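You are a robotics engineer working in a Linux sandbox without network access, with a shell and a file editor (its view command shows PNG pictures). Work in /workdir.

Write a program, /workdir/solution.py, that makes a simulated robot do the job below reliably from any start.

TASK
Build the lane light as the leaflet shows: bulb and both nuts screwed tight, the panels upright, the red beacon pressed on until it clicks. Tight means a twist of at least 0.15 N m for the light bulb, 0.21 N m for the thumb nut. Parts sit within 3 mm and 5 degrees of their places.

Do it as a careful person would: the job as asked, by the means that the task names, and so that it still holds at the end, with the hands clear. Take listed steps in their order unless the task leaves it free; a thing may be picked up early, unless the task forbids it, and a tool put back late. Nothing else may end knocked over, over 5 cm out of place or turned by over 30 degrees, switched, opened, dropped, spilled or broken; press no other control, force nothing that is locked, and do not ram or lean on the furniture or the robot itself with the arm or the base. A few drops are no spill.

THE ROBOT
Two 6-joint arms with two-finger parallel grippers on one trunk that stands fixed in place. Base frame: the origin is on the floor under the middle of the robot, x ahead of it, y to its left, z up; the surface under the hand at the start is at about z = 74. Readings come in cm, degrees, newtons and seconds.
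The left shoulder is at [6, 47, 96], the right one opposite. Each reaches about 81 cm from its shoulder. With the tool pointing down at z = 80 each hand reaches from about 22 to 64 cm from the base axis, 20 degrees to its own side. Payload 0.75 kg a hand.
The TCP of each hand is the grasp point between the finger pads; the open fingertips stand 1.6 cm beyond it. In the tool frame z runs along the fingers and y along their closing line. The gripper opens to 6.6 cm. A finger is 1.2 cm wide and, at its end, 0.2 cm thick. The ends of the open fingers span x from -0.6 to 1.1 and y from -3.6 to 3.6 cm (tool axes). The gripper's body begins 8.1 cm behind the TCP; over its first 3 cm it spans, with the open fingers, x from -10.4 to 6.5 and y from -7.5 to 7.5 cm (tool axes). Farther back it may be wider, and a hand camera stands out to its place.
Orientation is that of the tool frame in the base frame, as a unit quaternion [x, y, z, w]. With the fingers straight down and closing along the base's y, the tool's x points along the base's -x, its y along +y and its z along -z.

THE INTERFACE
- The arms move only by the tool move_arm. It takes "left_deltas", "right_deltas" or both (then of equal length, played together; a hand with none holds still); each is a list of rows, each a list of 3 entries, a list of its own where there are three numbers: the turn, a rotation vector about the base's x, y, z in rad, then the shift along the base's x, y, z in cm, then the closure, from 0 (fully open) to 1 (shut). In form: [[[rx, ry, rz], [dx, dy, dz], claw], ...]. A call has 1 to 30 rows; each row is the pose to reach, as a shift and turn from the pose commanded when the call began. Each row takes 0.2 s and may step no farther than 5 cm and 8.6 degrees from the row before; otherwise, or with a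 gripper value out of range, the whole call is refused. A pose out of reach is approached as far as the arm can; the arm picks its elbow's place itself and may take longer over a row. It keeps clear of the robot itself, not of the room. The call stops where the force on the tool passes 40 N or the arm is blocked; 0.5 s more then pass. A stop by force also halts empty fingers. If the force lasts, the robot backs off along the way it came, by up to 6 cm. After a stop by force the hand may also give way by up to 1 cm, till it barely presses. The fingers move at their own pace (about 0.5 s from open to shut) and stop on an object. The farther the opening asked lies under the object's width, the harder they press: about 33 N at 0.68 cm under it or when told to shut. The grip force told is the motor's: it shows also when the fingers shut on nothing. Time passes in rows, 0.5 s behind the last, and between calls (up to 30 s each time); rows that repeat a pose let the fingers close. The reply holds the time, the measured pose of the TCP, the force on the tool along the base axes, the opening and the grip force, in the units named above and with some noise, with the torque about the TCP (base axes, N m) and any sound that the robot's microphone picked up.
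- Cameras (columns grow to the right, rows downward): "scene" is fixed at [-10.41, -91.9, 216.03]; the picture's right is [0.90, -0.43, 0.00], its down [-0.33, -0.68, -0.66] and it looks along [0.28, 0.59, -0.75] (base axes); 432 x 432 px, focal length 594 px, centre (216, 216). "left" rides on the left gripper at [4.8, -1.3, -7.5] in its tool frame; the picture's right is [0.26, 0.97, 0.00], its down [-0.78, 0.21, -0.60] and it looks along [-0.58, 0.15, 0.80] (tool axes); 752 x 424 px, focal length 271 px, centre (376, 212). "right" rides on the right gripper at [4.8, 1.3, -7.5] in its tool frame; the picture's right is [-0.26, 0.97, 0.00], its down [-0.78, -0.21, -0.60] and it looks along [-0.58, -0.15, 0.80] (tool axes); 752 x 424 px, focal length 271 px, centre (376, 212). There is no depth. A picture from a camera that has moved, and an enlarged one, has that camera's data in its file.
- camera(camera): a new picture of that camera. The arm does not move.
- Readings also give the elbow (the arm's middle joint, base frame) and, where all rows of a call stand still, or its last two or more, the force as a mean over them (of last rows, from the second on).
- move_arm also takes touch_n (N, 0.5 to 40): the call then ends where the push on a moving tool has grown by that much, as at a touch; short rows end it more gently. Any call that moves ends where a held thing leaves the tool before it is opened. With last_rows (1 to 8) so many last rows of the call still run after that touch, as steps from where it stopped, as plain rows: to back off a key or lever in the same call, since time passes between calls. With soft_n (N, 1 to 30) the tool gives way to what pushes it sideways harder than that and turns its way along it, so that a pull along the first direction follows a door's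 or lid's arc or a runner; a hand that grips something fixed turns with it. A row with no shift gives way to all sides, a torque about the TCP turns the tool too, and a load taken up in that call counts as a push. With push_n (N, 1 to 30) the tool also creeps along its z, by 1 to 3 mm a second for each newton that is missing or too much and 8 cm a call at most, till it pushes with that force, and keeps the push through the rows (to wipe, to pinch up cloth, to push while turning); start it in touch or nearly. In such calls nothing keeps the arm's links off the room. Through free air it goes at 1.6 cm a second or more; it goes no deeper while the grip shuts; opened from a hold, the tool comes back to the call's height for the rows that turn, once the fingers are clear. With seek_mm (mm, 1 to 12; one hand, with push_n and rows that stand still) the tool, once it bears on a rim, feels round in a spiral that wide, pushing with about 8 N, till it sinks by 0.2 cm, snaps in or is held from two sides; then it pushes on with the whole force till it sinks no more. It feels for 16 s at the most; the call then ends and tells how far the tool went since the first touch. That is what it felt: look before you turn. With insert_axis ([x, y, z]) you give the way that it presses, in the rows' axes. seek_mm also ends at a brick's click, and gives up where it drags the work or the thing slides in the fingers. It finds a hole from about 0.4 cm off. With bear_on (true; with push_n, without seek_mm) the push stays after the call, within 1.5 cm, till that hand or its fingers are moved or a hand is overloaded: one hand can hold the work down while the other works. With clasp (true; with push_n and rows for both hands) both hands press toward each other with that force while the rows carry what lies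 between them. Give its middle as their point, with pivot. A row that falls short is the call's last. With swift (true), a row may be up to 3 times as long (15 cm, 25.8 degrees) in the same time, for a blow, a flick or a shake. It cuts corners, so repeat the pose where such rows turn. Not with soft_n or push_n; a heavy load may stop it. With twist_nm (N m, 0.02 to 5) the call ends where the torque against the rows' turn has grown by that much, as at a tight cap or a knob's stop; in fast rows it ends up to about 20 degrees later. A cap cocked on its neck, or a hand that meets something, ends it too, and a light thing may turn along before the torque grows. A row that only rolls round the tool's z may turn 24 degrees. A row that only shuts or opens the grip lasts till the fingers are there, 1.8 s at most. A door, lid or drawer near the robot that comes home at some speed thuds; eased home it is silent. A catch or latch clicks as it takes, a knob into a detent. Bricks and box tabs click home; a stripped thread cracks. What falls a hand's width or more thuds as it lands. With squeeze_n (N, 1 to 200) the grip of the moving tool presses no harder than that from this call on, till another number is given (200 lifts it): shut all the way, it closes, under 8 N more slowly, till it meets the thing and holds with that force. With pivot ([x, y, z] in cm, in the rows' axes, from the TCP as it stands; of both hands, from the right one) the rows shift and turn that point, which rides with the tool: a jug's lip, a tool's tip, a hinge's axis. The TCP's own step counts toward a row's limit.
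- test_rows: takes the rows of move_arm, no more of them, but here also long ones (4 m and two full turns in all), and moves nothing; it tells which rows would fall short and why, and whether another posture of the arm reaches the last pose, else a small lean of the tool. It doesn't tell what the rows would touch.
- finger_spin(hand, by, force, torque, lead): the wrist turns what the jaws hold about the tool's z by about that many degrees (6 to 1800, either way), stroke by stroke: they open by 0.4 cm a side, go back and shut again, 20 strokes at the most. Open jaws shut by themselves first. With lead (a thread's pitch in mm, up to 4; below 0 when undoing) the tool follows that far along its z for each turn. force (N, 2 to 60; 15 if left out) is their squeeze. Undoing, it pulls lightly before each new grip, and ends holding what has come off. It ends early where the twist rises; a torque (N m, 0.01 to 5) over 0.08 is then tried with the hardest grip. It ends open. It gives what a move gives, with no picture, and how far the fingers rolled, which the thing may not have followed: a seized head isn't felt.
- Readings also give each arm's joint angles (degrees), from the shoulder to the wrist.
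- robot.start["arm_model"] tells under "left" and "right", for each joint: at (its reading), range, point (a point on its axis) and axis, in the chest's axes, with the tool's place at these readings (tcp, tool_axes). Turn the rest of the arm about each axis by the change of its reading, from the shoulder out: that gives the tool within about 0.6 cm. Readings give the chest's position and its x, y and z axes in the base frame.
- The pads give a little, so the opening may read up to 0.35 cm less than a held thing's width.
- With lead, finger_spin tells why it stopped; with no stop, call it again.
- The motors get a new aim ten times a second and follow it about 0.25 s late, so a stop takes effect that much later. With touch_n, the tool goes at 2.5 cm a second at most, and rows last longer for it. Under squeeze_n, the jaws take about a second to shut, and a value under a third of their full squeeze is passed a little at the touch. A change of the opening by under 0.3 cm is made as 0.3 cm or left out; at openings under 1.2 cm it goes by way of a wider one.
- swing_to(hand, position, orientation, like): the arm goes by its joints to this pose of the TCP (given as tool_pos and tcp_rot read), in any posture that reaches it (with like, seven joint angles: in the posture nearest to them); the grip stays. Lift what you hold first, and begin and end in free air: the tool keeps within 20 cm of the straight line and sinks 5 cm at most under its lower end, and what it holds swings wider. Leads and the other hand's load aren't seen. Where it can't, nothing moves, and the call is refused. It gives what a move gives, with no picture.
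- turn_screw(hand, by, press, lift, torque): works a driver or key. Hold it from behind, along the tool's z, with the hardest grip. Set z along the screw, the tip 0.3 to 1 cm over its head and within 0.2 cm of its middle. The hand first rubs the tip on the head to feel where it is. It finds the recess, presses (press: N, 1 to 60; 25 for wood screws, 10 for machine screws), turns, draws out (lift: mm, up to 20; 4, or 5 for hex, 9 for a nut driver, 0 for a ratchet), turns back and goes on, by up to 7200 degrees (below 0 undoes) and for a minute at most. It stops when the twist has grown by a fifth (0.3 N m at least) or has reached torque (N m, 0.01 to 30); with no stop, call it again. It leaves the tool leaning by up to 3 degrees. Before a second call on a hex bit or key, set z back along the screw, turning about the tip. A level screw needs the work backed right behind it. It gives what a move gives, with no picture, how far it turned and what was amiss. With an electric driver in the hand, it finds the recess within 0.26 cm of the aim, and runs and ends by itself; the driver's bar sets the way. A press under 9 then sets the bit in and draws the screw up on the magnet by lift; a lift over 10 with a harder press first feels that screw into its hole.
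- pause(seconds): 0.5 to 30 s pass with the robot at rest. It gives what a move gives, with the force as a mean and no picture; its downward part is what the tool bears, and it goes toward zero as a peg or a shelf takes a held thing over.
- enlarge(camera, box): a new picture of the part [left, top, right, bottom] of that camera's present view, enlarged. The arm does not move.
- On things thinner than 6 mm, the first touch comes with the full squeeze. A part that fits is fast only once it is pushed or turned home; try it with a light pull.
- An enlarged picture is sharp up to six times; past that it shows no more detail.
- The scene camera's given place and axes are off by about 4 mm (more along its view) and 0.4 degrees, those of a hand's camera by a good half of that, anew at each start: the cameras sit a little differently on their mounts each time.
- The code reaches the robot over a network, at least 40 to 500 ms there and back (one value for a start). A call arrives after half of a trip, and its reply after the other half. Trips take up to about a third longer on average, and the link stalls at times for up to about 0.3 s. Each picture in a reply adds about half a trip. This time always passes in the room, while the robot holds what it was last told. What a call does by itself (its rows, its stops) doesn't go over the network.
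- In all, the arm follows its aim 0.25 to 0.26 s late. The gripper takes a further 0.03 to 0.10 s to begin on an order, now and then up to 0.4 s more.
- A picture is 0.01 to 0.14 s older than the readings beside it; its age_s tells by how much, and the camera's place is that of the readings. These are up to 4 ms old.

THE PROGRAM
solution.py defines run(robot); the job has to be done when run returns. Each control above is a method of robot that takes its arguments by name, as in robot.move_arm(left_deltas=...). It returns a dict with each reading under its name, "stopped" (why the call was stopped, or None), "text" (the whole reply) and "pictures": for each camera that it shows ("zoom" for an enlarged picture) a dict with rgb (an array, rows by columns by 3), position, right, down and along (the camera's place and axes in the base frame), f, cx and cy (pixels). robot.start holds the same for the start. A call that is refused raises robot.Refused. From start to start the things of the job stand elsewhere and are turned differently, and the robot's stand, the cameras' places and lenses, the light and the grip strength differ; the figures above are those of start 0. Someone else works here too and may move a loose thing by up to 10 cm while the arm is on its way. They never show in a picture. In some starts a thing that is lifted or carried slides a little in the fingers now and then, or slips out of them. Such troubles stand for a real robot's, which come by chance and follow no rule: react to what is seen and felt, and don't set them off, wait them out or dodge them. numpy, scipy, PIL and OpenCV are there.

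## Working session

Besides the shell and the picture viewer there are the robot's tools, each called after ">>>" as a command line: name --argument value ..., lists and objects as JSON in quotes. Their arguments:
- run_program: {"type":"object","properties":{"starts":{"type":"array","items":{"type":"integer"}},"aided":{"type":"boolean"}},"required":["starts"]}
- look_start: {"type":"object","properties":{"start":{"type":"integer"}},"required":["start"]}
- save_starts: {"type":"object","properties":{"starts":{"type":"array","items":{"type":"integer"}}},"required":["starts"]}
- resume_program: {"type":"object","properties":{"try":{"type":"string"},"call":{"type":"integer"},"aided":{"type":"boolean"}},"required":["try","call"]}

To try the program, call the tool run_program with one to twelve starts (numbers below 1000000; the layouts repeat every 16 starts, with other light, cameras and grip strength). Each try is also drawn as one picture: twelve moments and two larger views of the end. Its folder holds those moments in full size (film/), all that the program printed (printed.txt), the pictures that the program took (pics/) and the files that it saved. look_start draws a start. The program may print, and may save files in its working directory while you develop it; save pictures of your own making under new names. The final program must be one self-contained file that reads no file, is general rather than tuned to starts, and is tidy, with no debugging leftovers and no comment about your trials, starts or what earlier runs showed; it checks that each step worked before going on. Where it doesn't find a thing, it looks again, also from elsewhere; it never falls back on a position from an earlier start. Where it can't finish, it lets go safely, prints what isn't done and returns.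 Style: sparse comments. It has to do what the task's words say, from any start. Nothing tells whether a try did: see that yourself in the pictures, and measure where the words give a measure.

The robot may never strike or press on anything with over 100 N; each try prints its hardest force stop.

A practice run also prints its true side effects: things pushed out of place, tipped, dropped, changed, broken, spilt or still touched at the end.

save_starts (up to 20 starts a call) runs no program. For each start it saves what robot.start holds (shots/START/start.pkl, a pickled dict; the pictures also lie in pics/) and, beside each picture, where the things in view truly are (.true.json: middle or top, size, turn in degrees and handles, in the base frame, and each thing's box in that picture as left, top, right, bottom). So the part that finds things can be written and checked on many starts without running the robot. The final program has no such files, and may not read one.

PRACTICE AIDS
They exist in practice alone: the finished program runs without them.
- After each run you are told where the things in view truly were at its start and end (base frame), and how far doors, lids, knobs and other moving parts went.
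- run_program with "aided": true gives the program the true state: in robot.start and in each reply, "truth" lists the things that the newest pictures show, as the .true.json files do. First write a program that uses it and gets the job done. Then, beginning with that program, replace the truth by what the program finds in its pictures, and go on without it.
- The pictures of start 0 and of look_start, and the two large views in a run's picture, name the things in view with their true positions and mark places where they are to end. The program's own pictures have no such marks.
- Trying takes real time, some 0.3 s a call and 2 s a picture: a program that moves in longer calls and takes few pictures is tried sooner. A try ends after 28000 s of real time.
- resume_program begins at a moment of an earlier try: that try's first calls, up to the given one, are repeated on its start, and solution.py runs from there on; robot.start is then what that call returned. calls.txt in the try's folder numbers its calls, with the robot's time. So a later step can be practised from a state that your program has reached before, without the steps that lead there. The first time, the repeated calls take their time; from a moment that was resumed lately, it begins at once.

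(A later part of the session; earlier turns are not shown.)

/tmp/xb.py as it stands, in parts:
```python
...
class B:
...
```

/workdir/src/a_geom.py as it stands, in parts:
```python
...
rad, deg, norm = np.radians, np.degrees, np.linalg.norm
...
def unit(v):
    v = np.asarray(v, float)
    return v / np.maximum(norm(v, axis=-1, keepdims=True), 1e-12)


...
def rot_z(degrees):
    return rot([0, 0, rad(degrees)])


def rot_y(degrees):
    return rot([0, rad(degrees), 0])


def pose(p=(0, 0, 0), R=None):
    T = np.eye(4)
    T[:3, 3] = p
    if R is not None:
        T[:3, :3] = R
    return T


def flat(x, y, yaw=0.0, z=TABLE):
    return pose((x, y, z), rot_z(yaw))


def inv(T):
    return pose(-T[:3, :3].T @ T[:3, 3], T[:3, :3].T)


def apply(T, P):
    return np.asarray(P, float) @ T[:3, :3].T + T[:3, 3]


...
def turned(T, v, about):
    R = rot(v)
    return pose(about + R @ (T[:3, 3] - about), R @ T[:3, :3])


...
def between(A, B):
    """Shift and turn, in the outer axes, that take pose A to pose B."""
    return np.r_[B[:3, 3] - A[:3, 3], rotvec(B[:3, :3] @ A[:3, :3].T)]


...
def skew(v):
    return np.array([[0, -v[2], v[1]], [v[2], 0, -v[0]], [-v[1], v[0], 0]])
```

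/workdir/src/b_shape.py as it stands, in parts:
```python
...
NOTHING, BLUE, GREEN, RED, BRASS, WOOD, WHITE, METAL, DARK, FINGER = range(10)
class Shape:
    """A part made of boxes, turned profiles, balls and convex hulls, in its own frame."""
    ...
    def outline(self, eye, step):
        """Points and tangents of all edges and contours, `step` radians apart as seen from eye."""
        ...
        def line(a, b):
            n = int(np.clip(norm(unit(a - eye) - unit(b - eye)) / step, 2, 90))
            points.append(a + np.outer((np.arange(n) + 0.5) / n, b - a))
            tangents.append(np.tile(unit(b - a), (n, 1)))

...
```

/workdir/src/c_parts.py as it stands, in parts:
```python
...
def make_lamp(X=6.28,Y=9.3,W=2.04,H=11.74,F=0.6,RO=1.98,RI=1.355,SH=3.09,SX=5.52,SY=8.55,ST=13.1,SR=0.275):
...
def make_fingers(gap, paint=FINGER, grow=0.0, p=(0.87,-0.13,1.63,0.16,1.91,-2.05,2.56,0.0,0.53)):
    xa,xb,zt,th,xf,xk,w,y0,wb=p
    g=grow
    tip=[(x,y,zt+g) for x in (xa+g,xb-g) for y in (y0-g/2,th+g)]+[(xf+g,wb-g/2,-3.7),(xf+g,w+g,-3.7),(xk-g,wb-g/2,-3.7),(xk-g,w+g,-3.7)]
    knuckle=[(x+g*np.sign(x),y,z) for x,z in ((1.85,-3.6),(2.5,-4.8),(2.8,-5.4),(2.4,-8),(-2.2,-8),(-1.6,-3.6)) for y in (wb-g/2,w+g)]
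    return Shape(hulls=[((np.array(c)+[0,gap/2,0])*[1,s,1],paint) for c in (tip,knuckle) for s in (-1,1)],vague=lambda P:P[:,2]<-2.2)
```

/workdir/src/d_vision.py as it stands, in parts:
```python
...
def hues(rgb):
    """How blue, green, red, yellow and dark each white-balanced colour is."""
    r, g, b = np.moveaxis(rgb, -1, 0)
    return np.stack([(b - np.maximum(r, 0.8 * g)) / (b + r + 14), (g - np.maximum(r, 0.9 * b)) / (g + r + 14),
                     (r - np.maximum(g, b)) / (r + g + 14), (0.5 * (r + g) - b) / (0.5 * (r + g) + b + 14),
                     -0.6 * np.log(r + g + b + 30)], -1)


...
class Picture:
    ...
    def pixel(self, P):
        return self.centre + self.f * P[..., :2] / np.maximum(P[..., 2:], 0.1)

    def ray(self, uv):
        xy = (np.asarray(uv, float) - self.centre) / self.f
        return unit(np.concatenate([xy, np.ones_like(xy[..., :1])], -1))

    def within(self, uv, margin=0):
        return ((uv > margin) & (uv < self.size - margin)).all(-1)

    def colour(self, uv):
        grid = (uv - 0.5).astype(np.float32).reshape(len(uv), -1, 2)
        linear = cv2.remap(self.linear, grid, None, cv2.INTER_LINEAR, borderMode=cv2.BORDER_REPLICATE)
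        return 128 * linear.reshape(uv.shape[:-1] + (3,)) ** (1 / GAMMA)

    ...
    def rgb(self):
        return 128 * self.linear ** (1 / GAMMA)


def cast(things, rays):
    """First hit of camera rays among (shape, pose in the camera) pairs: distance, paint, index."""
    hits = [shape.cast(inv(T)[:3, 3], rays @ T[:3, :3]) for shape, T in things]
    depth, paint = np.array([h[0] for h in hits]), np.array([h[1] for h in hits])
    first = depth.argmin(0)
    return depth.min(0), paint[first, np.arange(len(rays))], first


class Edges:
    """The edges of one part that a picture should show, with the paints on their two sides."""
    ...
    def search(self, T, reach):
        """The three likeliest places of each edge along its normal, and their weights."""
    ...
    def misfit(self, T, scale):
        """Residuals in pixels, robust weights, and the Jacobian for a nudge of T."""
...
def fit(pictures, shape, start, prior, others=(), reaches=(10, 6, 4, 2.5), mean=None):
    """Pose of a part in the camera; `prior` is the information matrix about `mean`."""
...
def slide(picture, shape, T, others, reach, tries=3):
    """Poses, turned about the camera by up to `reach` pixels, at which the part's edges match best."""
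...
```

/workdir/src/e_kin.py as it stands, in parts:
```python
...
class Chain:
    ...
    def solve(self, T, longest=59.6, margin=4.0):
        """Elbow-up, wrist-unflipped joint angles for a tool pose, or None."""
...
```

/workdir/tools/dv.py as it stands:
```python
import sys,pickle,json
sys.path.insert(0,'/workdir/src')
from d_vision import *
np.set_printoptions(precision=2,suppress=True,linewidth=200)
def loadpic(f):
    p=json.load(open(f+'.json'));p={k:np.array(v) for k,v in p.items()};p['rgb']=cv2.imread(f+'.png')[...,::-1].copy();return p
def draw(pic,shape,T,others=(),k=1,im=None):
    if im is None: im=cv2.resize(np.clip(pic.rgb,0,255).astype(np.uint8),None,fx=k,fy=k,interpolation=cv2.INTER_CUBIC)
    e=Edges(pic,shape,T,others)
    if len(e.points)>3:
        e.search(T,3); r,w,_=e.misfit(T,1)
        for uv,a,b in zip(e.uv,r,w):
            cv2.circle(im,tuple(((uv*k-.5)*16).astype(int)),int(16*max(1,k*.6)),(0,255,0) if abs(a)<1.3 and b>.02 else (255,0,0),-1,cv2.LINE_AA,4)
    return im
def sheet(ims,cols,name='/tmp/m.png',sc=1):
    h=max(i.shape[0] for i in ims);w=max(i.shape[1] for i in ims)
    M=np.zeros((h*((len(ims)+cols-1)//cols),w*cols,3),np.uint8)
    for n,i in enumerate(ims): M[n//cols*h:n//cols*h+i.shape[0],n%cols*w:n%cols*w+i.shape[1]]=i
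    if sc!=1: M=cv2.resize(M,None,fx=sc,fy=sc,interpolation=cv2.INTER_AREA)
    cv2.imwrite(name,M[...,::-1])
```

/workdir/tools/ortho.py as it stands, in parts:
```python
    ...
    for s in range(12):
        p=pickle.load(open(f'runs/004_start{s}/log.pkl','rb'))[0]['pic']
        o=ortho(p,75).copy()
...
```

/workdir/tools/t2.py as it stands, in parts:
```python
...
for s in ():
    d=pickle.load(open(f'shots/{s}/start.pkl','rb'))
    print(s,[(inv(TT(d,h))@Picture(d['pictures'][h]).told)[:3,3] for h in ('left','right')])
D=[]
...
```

View /tmp/m.png

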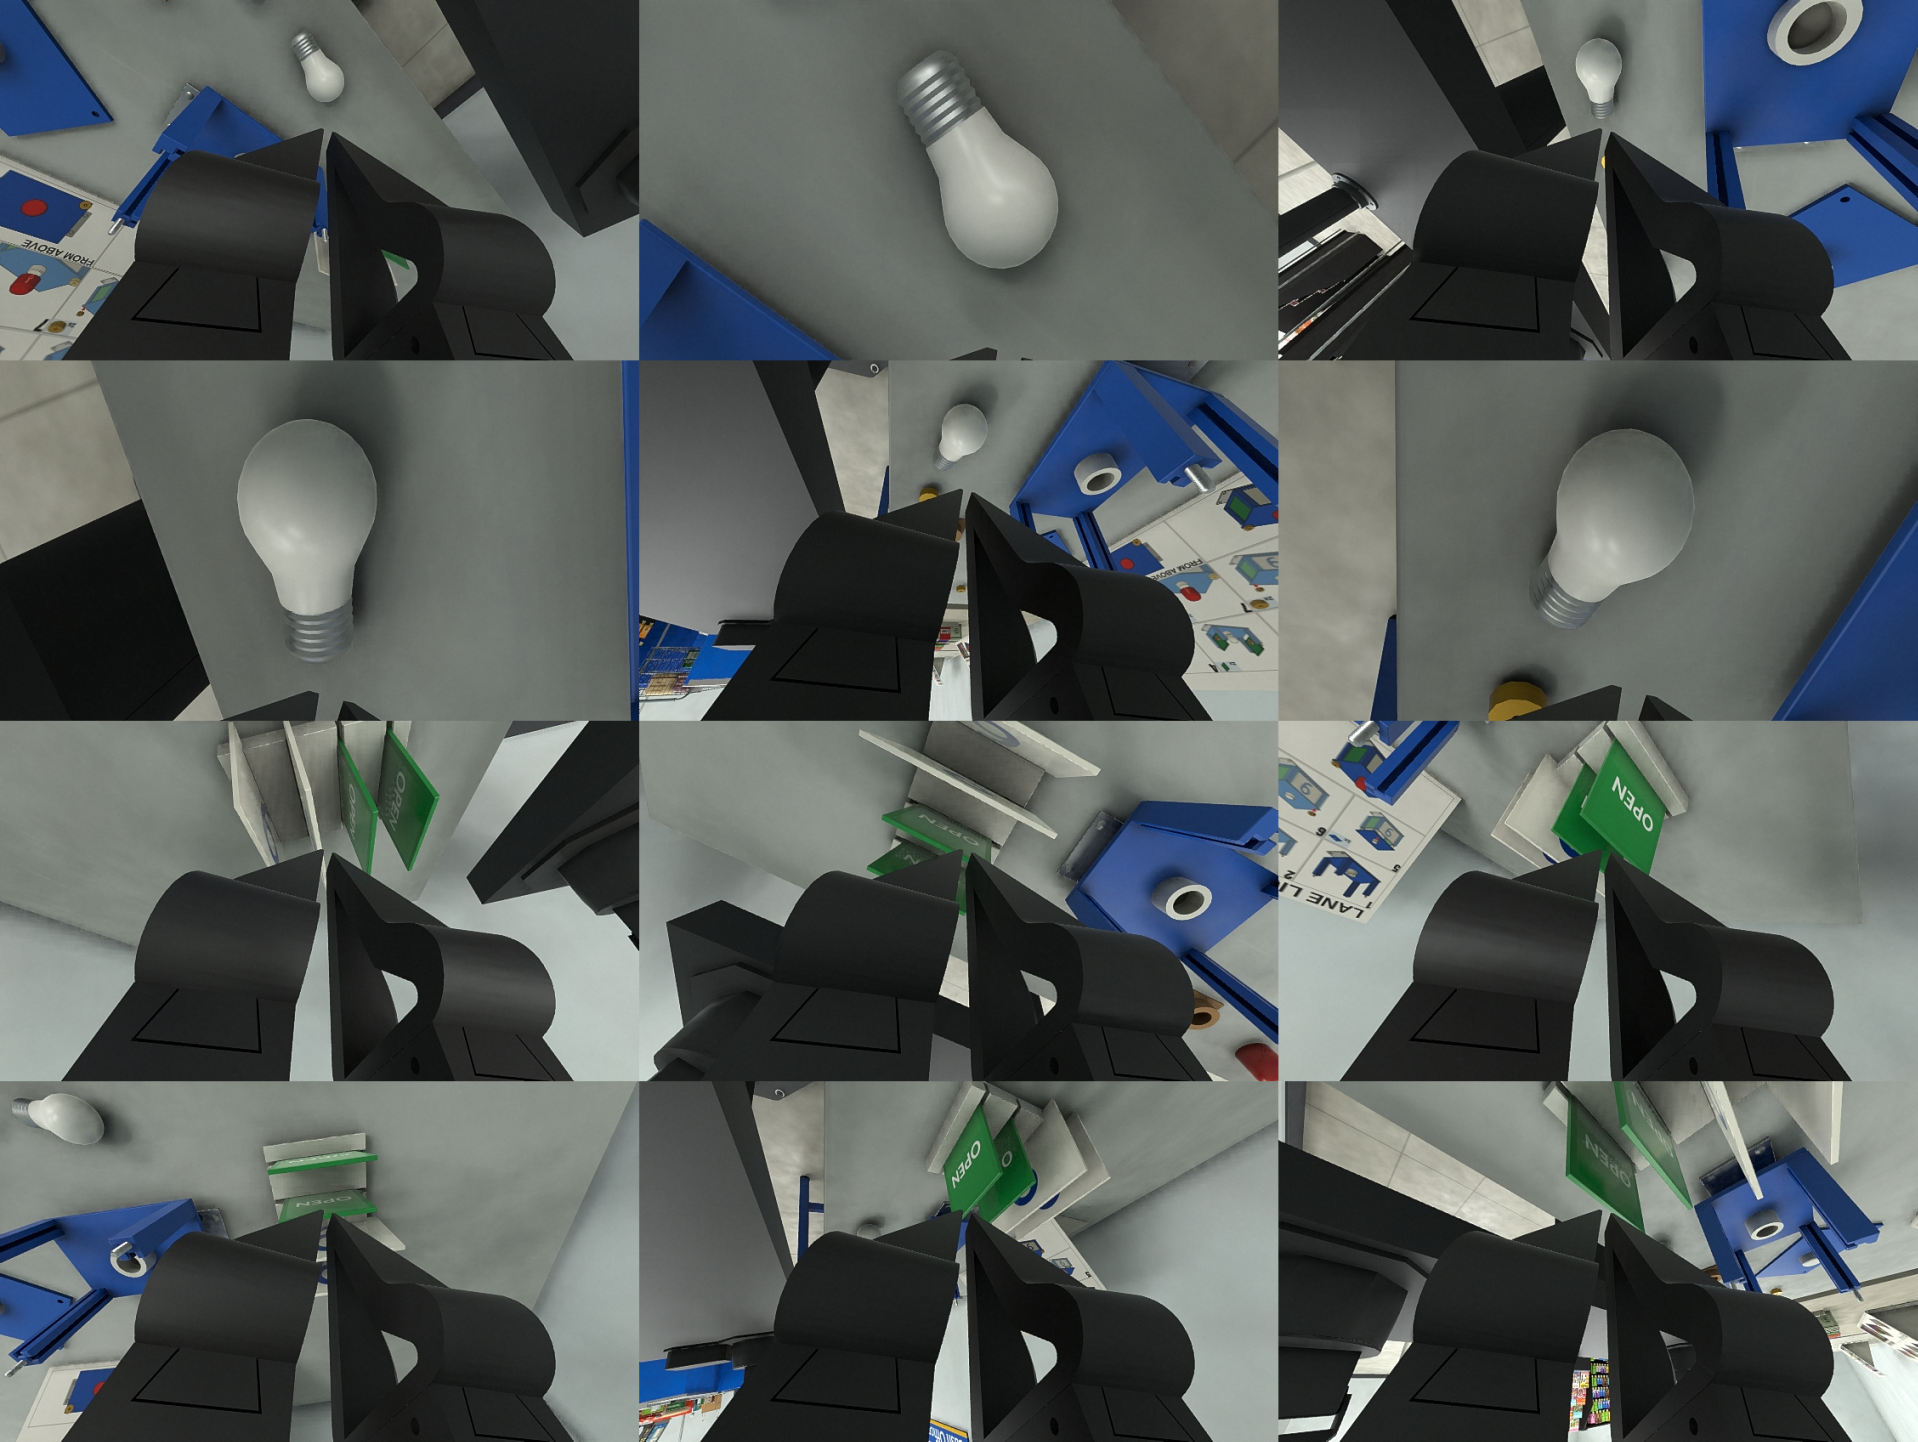

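View /tmp/m2.png

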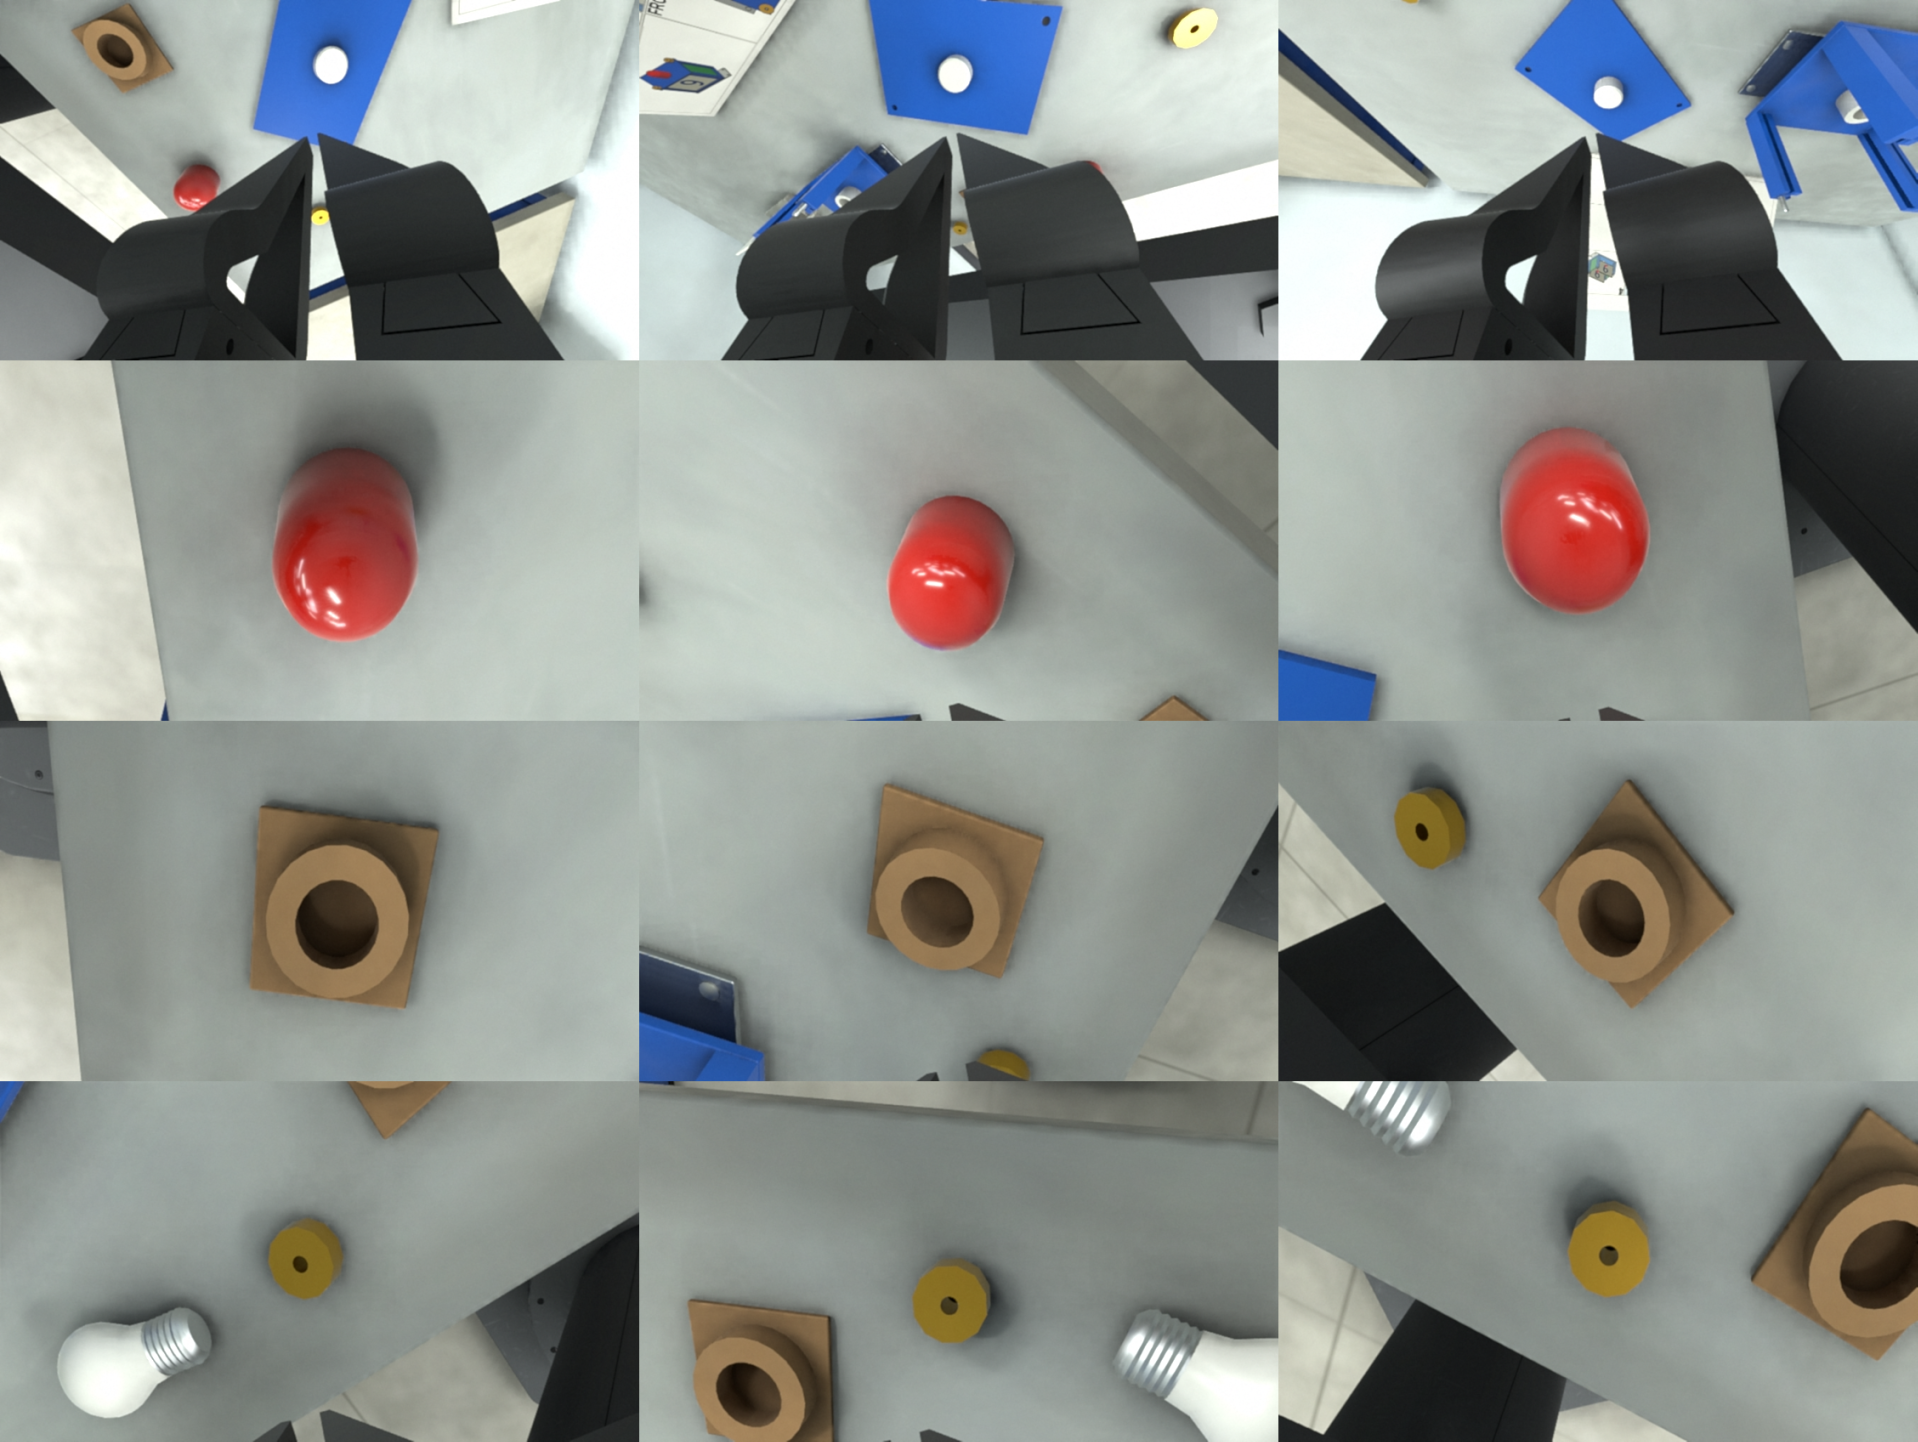

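```bash
cd /workdir && cat > tools/pf.py <<'E'
# generic shape-parameter fit
import sys;sys.path.insert(0,'/workdir/tools')
from dv import *
from scipy.spatial import cKDTree
def prior_cam(T,sp,sr,so=0.2,sro=3):
    A=np.eye(6);A[:3,3:]=-skew(T[:3,3])
    C=A@np.diag([sp**2]*3+[rad(sr)**2]*3)@A.T+np.diag([so**2]*3+[rad(sro)**2]*3)
    return np.linalg.inv(C)
def pfit(make,P,names,V,its=5,sd=0.3,verbose=True):
    for it in range(its):
        S=make(**P);n=len(names);H=np.eye(n)/sd**2;g=np.zeros(n);allr=[]
        SS=[make(**{**P,k:P[k]+.01}) for k in names]
        for v in V:
            f=fit([v['pic']],S,v['T'],v['prior'],v['o'],reaches=(5,2.5),mean=v['mean']);v['T']=f.T;v['share']=f.share
            if f.share<.4: continue
            e=Edges(v['pic'],S,f.T,v['o']);e.search(f.T,7 if it<its-2 else 3);r,w,J=e.misfit(f.T,3 if it<its-2 else 1)
            eye=inv(f.T)[:3,3];Jp=[]
            for s2 in SS:
                pts,tan=s2.outline(eye,5/v['pic'].f)
                i=cKDTree(pts).query(e.points)[1]
                X=pts[i]+tan[i]*((e.points-pts[i])*tan[i]).sum(1)[:,None]
                X=np.where((norm(X-e.points,axis=1)<.04)[:,None],X,e.points)
                Jp.append(((v['pic'].pixel(apply(f.T,X))-e.uv)*e.normal).sum(1)/.01)
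            Jp=np.array(Jp).T
            A=np.linalg.inv((J.T*w)@J+v['prior']);B=(J.T*w)@Jp
            H+=(Jp.T*w)@Jp-B.T@A@B;g+=(Jp.T*w)@r-B.T@A@((J.T*w)@r+v['prior']@between(v['mean'],f.T));allr.append(r[w>.2])
        d=-np.linalg.solve(H,g)
        for k,x in zip(names,d):P[k]+=float(x)
        if verbose and it==its-1: print({k:round(float(x),3) for k,x in P.items()},'sd',np.sqrt(np.diag(np.linalg.inv(H))),'rms',np.concatenate(allr).std().round(3),np.array([v['share'] for v in V]))
    return P
E
cat > /tmp/b.py <<'E'
import sys;sys.path.insert(0,'/workdir/tools')
from pf import *
def bulb(R=2.25,a=1.9,b=1.45,c=1.35,zc=2.25,rc=1.3,r0=0.85,z0=0.45):
    return Shape(turned=[((0,0),[(0,0),(r0,0,METAL),(rc,z0,METAL),(rc,zc,METAL),(c,zc+.01,WHITE),(b,3.2,WHITE),(a,4.3,WHITE)])],balls=[((0,0,5.55),R,WHITE)])
def beacon(R=2.4,h=3.0,a=2.2,b=1.65,c=0.9):
    return Shape(turned=[((0,0),[(R,0),(R,h,RED),(a,3.75,RED),(b,4.4,RED),(c,4.77,RED),(0,4.9,RED)])])
def nut(R=1.38,h=1.5,r=0.3):
    return Shape(turned=[((0,0),[(R,0),(R,h,BRASS),(r,h,BRASS),(r,0,DARK)])])
def holder(X=3,t=0.3,R=2.3,r=1.4,h=2.0):
    return Shape([((-X,-X,0),(X,X,t),WOOD)],[((0,0),[(R,t),(R,h,WOOD),(r,h,WOOD),(r,t+.01,DARK),(0,t+.01,DARK)])])
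def roof(X=6.7,Y=9.7,t=0.4,R=1.5,h=2.4,hx=5.52,hy=8.55,hr=0.36):
    return Shape([((-X,-Y,0),(X,Y,t),BLUE)],[((0,0),[(R,t),(R,h-.2,WHITE),(R-.2,h,WHITE),(0,h,WHITE)])]+[((s*hx,-s*hy),[(hr,t+.005),(0,t+.005,DARK)]) for s in (-1,1)])
import inspect
M={'light bulb':bulb,'red beacon':beacon,'thumb nut':nut,'bulb holder':holder,'lamp roof':roof}
ims=[]
for name in sys.argv[1:]:
    make=M[name];P={k:p.default for k,p in inspect.signature(make).parameters.items()};V=[]
    for s in (4,13):
        L,mv,st=pickle.load(open(f'runs/007_start{s}/log.pkl','rb'))
        t=min((x for x in st['truth'] if x['name']==name),key=lambda x:x['centre'][0])
        W=flat(*t['centre'][:2],t['yaw']+(90 if name=='lamp roof' else 0))
        if name=='light bulb':
            R=rot_z(t['yaw'])@rot_y(79);W=pose(t['centre']-R[:,2]*3.9,R);print(t)
        for i,l in enumerate(L):
            if l['tag']!=name or l['box'] is not None: continue
            a=Picture(l['pic']);z=Picture(L[i+1]['pic'],a.gains) if i+1<len(L) and L[i+1]['box'] is not None else a
            h=l['cam'];Mt=inv(pose(l['read'][h+'_tool_pos'],Rotation.from_quat(l['read'][h+'_tcp_rot']).as_matrix()))@a.told
            o=[(make_fingers(0.4,FINGER,0.2),inv(Mt))];S=make(**P)
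            Ws=[W] if name!='light bulb' else [turned(W,[0,0,rad(k)],np.array(t['centre'])) for k in (0,90,180,270)]
            best=None
            for W1 in Ws:
                T0=inv(a.told)@W1;pr=prior_cam(T0,1.0,3,.1,1)
                for T in slide(a,S,T0,o,40,3):
                    f=fit([a,z] if z is not a else [a],S,T,pr,o,mean=T0)
                    if best is None or f.count>best[0].count: best=(f,T0,pr,W1)
            f,T0,pr,W1=best
            if name=='light bulb': print(W1[:3,2])
            V.append(dict(pic=z,T=f.T,o=o,prior=pr,mean=T0))
    fixed={'light bulb':['R'],'red beacon':['R'],'thumb nut':['R'],'bulb holder':['X'],'lamp roof':['Y']}[name]
    pfit(make,P,[k for k in P if k not in fixed],V)
    for v in V[:6]:
        im=draw(v['pic'],make(**P),v['T'],v['o']);c=v['pic'].pixel(v['T'][:3,3]).astype(int);x=np.clip(c[0]-160,0,752-320);y=np.clip(c[1]-160,0,424-320);ims.append(im[y:y+320,x:x+320])
sheet(ims,6)
E
python3 /tmp/b.py 'light bulb' 'red beacon' 'thumb nut' 'bulb holder' 'lamp roof'
```

```text
{'name': 'light bulb', 'centre': [30.1, 8.1, 75.9], 'size': [4.5, 4.5, 7.8], 'yaw': -173.0, 'tilt': 79, 'foot_top_z': [72.3, 79.6]}
[-0.12  0.97  0.19]
[-0.12  0.97  0.19]
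[-0.12  0.97  0.19]
{'name': 'light bulb', 'centre': [30.5, 9.1, 75.9], 'size': [4.5, 4.5, 7.8], 'yaw': 146.0, 'tilt': 79, 'foot_top_z': [72.2, 79.7]}
[-0.55 -0.81  0.19]
[-0.55 -0.81  0.19]
[-0.55 -0.81  0.19]
{'R': 2.25, 'a': 1.874, 'b': 1.422, 'c': 1.306, 'zc': 2.218, 'rc': 1.282, 'r0': 0.852, 'z0': 0.441} sd [0.01 0.01 0.01 0.01 0.01 0.03 0.02] rms 0.311 [0.5  0.51 0.57 0.64 0.5  0.88]
{'R': 2.4, 'h': 2.739, 'a': 2.108, 'b': 1.684, 'c': 0.9} sd [0.04 0.01 0.02 0.3 ] rms 0.381 [0.73 0.83 0.86 0.81 0.72 0.87]
{'R': 1.38, 'h': 1.117, 'r': 0.319} sd [0.03 0.  ] rms 0.352 [0.96 0.87 0.83 0.93 0.97 0.88]
{'X': 3.0, 't': 0.295, 'R': 2.395, 'r': 1.391, 'h': 1.952} sd [0.04 0.01 0.   0.02] rms 0.194 [0.92 0.99 0.97 0.88 0.99 0.98]
{'X': 6.706, 'Y': 9.7, 't': 0.479, 'R': 1.743, 'h': 2.308, 'hx': 5.479, 'hy': 8.473, 'hr': 0.353} sd [0.02 0.06 0.01 0.06 0.03 0.02 0.01] rms 0.229 [0.94 0.99 0.98 0.96 0.98 0.99]
```

View /tmp/m.png

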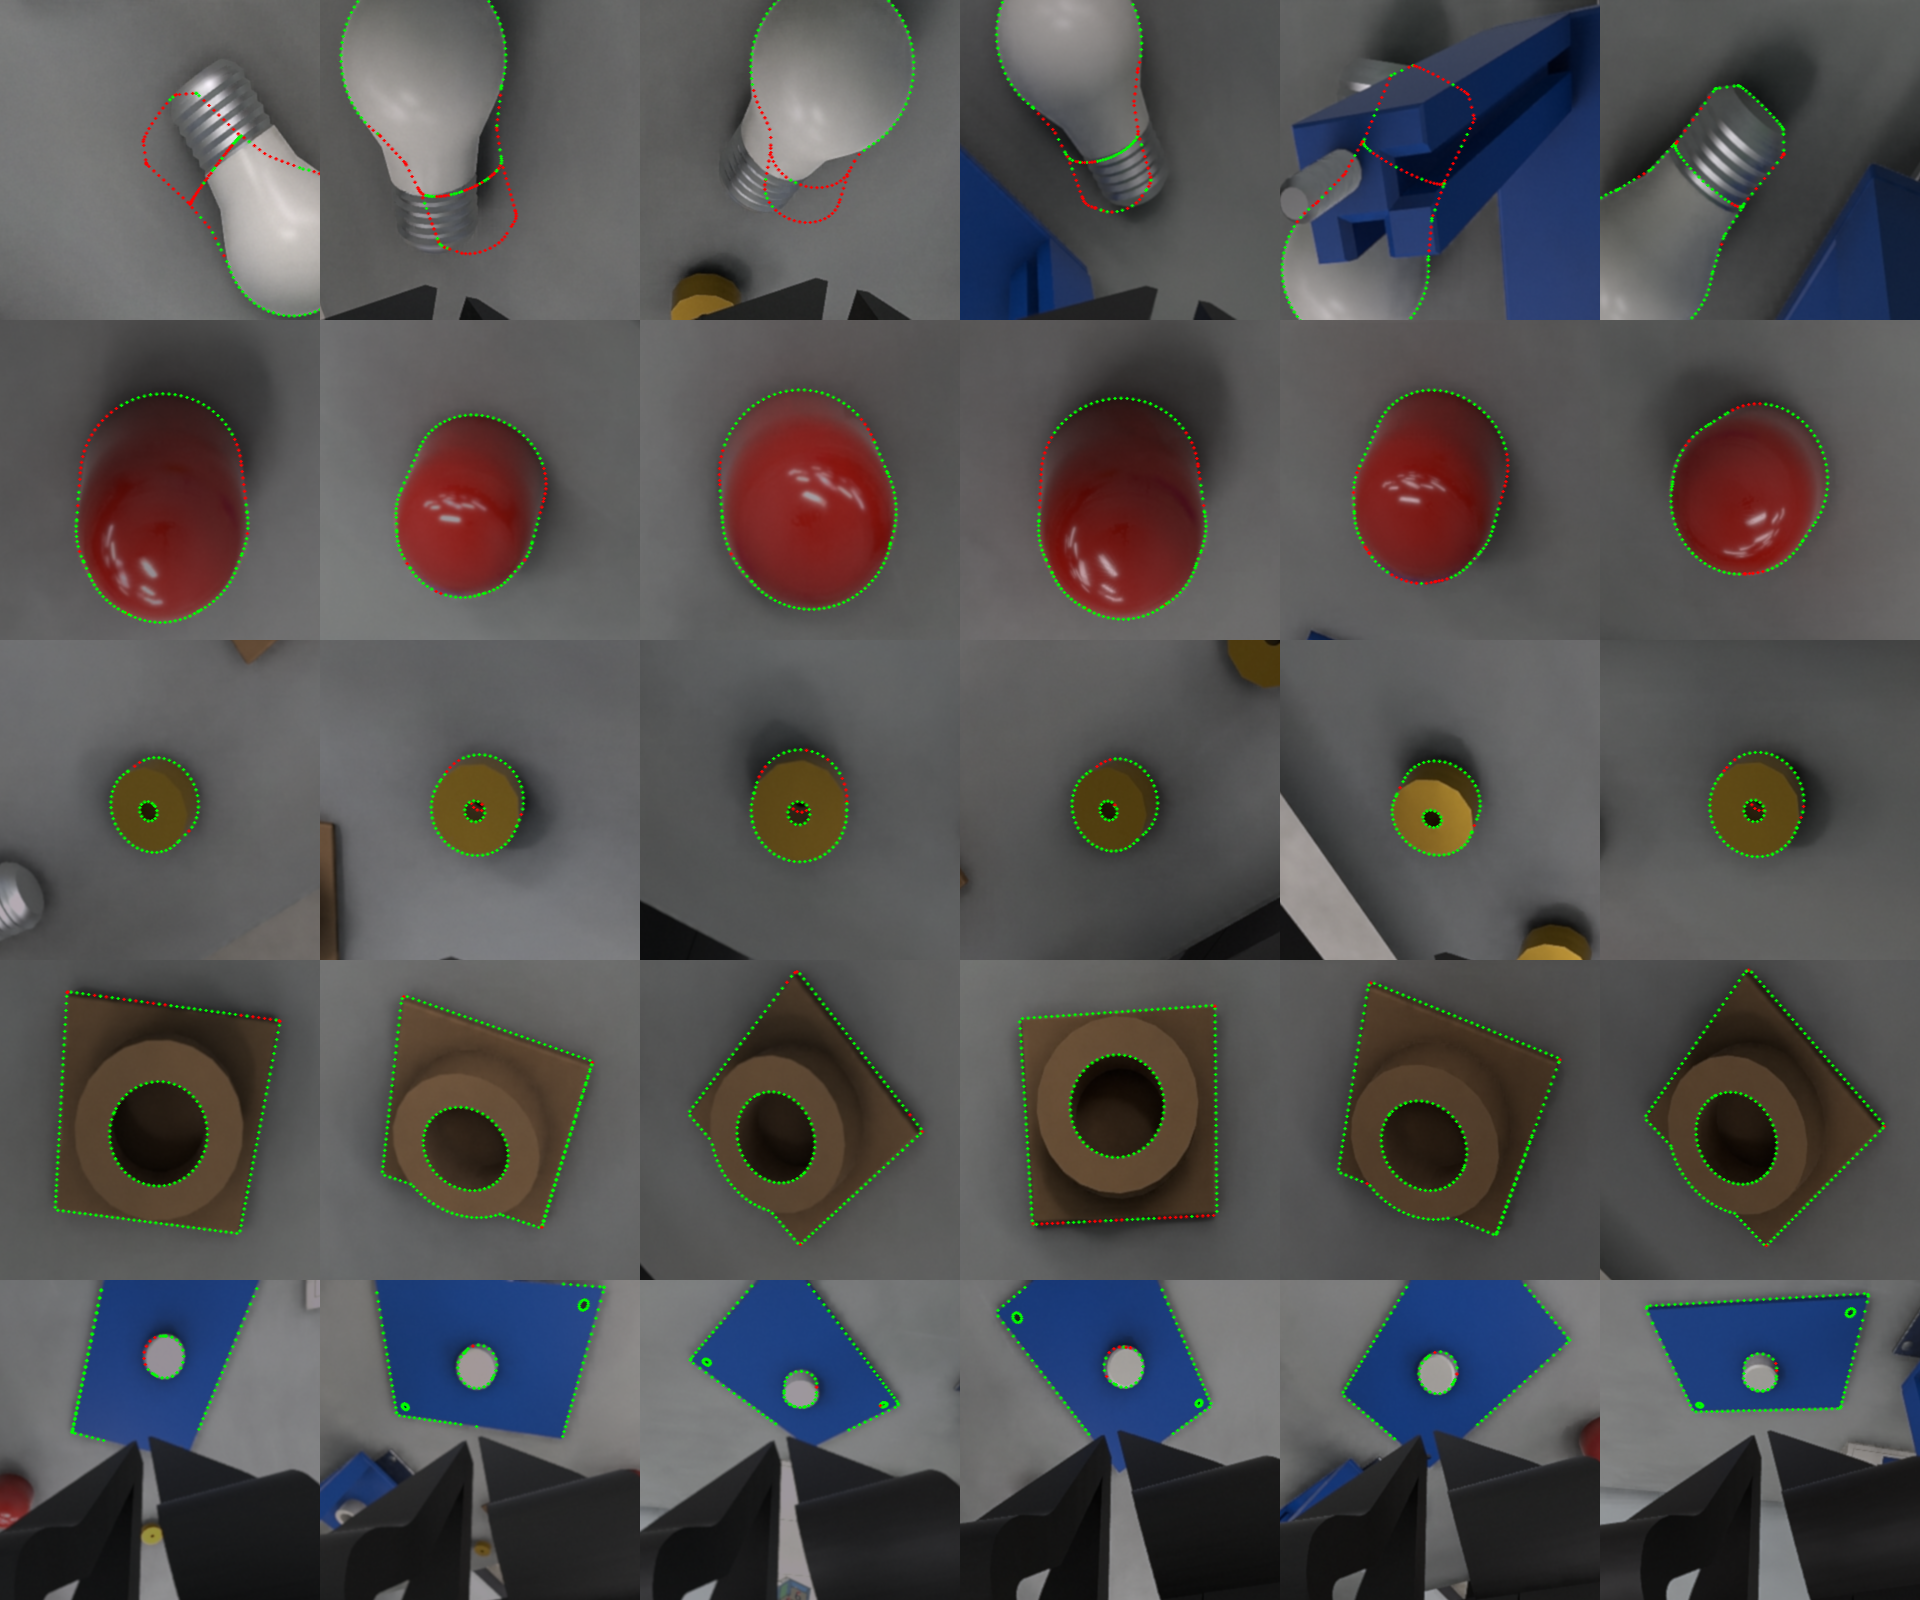

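```bash
cd /workdir && sed -i 's/for k in (0,90,180,270)\]/for k in ([115,105,110] if s==4 else [90,100,80])]/; s/pr=prior_cam(T0,1.0,3,.1,1)/pr=prior_cam(T0,1.0,3,.1,4)/' /tmp/b.py && python3 /tmp/b.py 'light bulb' && cp /tmp/m.png /tmp/m1.png && cat > /tmp/c.py <<'E'
import sys;sys.path.insert(0,'/workdir/tools')
from pf import *
ims=[]
for s in (4,13):
    L,mv,st=pickle.load(open(f'runs/007_start{s}/log.pkl','rb'))
    for l in L:
        if l['cam']=='scene':continue
        p=Picture(l['pic']);m=(hues(p.rgb)[...,3]>.4)&(p.rgb[...,1]>.7*p.rgb[...,0])
        n,lab,stt,c=cv2.connectedComponentsWithStats(m.astype(np.uint8))
        for i in range(1,n):
            d=p.told[:3,:3]@p.ray(c[i])
            if stt[i,4]>300 and d[2]>-.88 and d[2]<-.3:
                r=int(max(stt[i,2:4])*.9);x,y=c[i].astype(int);im=cv2.getRectSubPix(l['pic']['rgb'],(2*r,2*r),(float(x),float(y)));ims.append(cv2.resize(im,(300,300),interpolation=cv2.INTER_CUBIC));print(s,l['tag'],d[2],r)
sheet([cv2.imread('/tmp/m1.png')[...,::-1],np.hstack(ims[:6])],1)
E
python3 /tmp/c.py
```

```text
{'name': 'light bulb', 'centre': [30.1, 8.1, 75.9], 'size': [4.5, 4.5, 7.8], 'yaw': -173.0, 'tilt': 79, 'foot_top_z': [72.3, 79.6]}
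[ 0.37 -0.91  0.19]
[ 0.52 -0.83  0.19]
[ 0.37 -0.91  0.19]
{'name': 'light bulb', 'centre': [30.5, 9.1, 75.9], 'size': [4.5, 4.5, 7.8], 'yaw': 146.0, 'tilt': 79, 'foot_top_z': [72.2, 79.7]}
[-0.4  -0.9   0.19]
[-0.68 -0.71  0.19]
[-0.55 -0.81  0.19]
{'R': 2.25, 'a': 1.875, 'b': 1.426, 'c': 1.304, 'zc': 2.295, 'rc': 1.288, 'r0': 0.842, 'z0': 0.467} sd [0.01 0.01 0.01 0.02 0.01 0.02 0.02] rms 0.342 [0.34 0.17 0.35 0.97 0.5  0.87]
4 light bulb -0.6700080327068422 55
4 bulb holder -0.7618874687577926 42
4 bulb holder -0.7872379628024727 22
4 bulb holder -0.787547341963277 78
4 thumb nut -0.8654453209855236 22
4 thumb nut -0.8644637461430892 73
13 lamp roof -0.7848558425624235 25
13 lamp roof -0.7100238342279108 27
13 red beacon -0.8769197820113495 36
13 red beacon -0.8082491672533139 69
13 red beacon -0.7814425066878534 79
13 red beacon -0.820404028333852 51
13 thumb nut -0.7913460158800161 24
13 thumb nut -0.7908552894711702 81
13 thumb nut -0.7205258868987459 61
13 thumb nut -0.8531892612060741 25
13 thumb nut -0.8532199796389182 81
```

View /tmp/m.png

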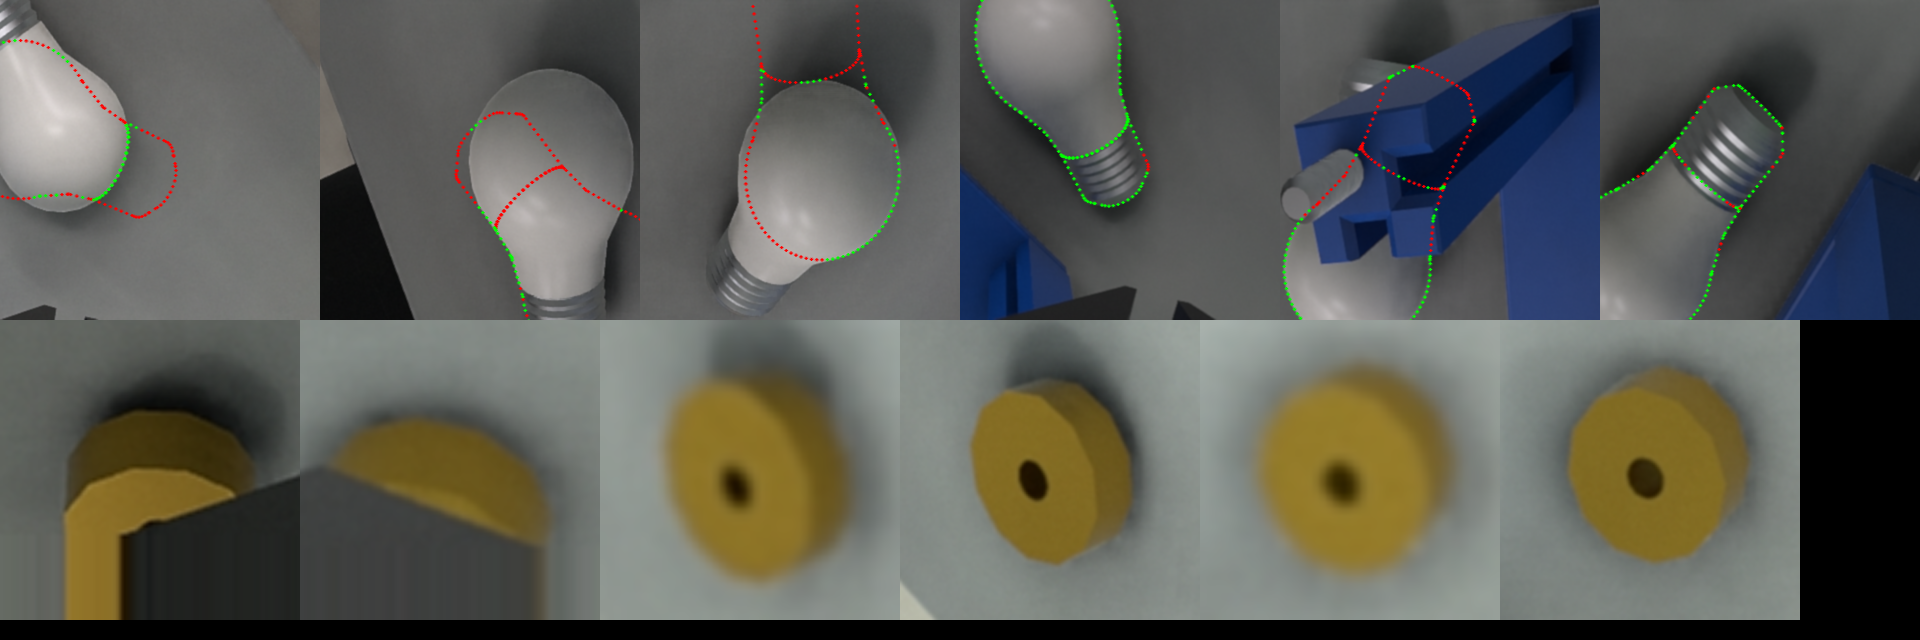

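```bash
cd /workdir
cat > /tmp/g.py <<'E'
import sys;sys.path.insert(0,'/workdir/tools')
from pf import *
MO=pickle.load(open('tools/mounts.pkl','rb'))
S=make_lamp();out=[]
def views():
    for s,C in ((2,(51.6,7)),(3,(46.3,-5.9)),(4,(47,10.3))):
        L=pickle.load(open(f'runs/006_start{s}/log.pkl','rb'))
        for l in L:
            if l['tag']=='view': yield l,flat(*C,0,74.4),MO[s,l['cam']]
for l,W,M in views():
    pic=Picture(l['pic']);o=[(make_fingers(0.4,FINGER,0.1),inv(M))]
    T0=inv(pic.told)@W
    f=max((fit([pic],S,T,prior_cam(T0,1.5,4),o,reaches=(14,10,6,4,2.5),mean=T0) for T in slide(pic,S,T0,o,50,3)),key=lambda f:f.count)
    if f.share<.85: continue
    for sx in (-1,1):
        for sy in (-1,1):
            c=np.array([sx*5.3,sy*8.3,11.74]);P=apply(f.T,c)
            if P[2]>2 and pic.within(pic.pixel(P),20) and cast(o,unit(P)[None])[1][0]==0:
                g=np.linspace(-1.5,1.5,300);X,Y=np.meshgrid(g,g)
                Q=np.stack([sx*(5.3+X),sy*(8.3+Y),X*0+11.74],-1)
                im=np.clip(pic.colour(pic.pixel(apply(f.T,Q)))*1.8,0,255).astype(np.uint8)
                e=inv(f.T)[:3,3]-c
                for k in np.arange(4,7,.5): cv2.line(im,(int((k-3.8)*100),0),(int((k-3.8)*100),299 if k==5.5 else 14),(255,255,0),1)
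                for k in np.arange(7,10,.5): cv2.line(im,(0,int((k-6.8)*100)),(299 if k==8.5 else 14,int((k-6.8)*100)),(255,255,0),1)
                out.append((P[2]/unit(e)[2],im))
out.sort(key=lambda o:o[0]);print([round(o[0],1) for o in out[:12]])
sheet([o[1] for o in out[:12]],6)
E
python3 /tmp/g.py
```

```text
[np.float64(13.2), np.float64(13.4), np.float64(13.9), np.float64(14.3), np.float64(14.3), np.float64(14.4), np.float64(15.5), np.float64(15.8), np.float64(15.9), np.float64(17.3), np.float64(17.4), np.float64(18.2)]
```

View /tmp/m.png

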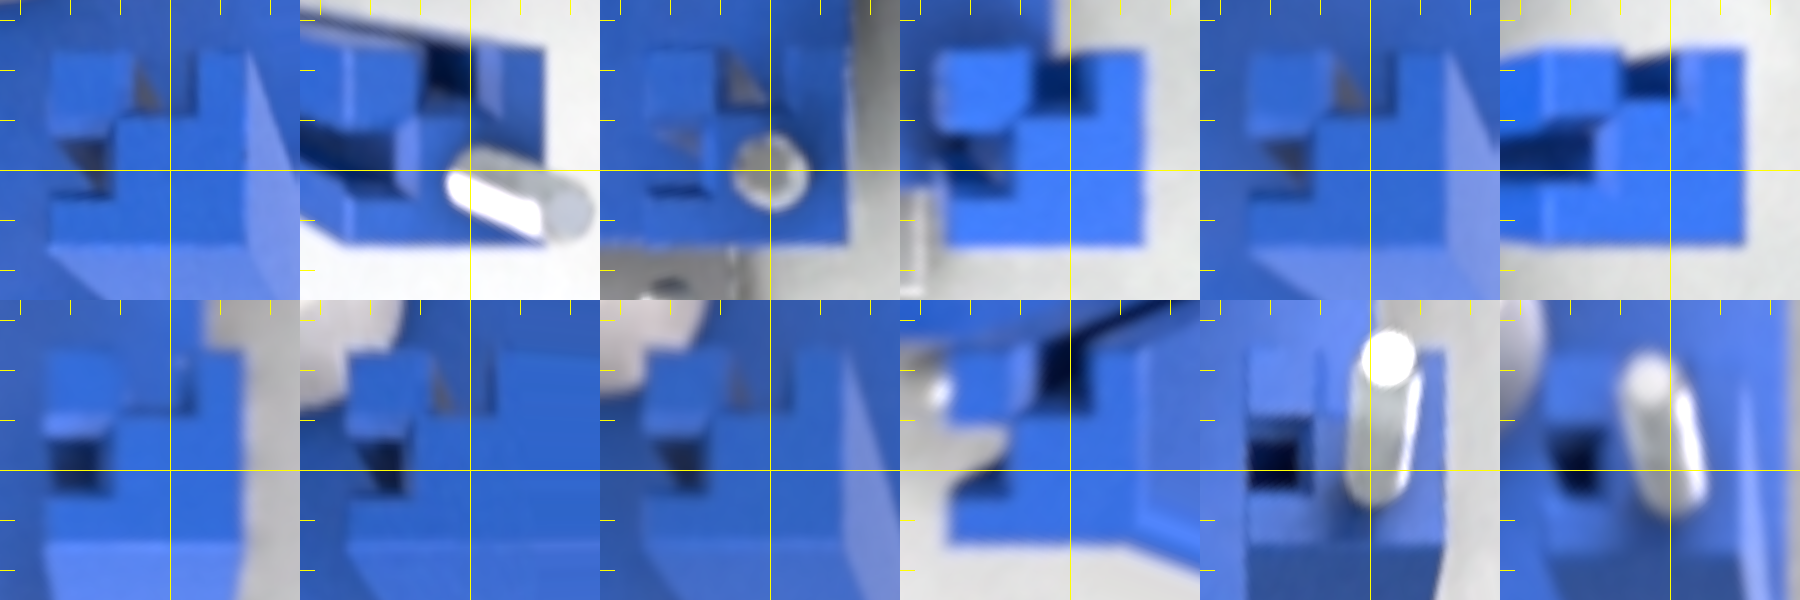

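```bash
cd /workdir && cat > /tmp/o.py <<'E'
import sys;sys.path.insert(0,'/workdir/tools')
from pf import *
ims=[]
for s in range(16):
    d=pickle.load(open(f'shots/{s}/start.pkl','rb'))['pictures']['scene']
    if s<12:
        L=pickle.load(open(f'runs/004_start{s}/log.pkl','rb'));d=[l for l in L if l['cam']=='scene' and l['box'] is None][-1]['pic']
    p=Picture(d);k=3.4
    Y,X=np.meshgrid(np.arange(70,-65,-1/k),np.arange(105,10,-1/k))
    im=np.clip(p.colour(p.pixel(apply(inv(p.told),np.stack([X,Y,X*0+74],-1))))*1.3,0,255).astype(np.uint8)
    for x in range(20,101,20): cv2.line(im,(0,int((105-x)*k)),(im.shape[1],int((105-x)*k)),(255,255,0),1)
    for y in range(-60,61,20): cv2.line(im,(int((70-y)*k),0),(int((70-y)*k),im.shape[0]),(255,255,0) if y else (255,0,0),1)
    cv2.putText(im,f'{s} cam {np.round(d["position"]).astype(int)}',(5,15),0,.5,(255,0,255),1);ims.append(im)
sheet(ims,4)
E
python3 /tmp/o.py
```

```text
(no output)
```

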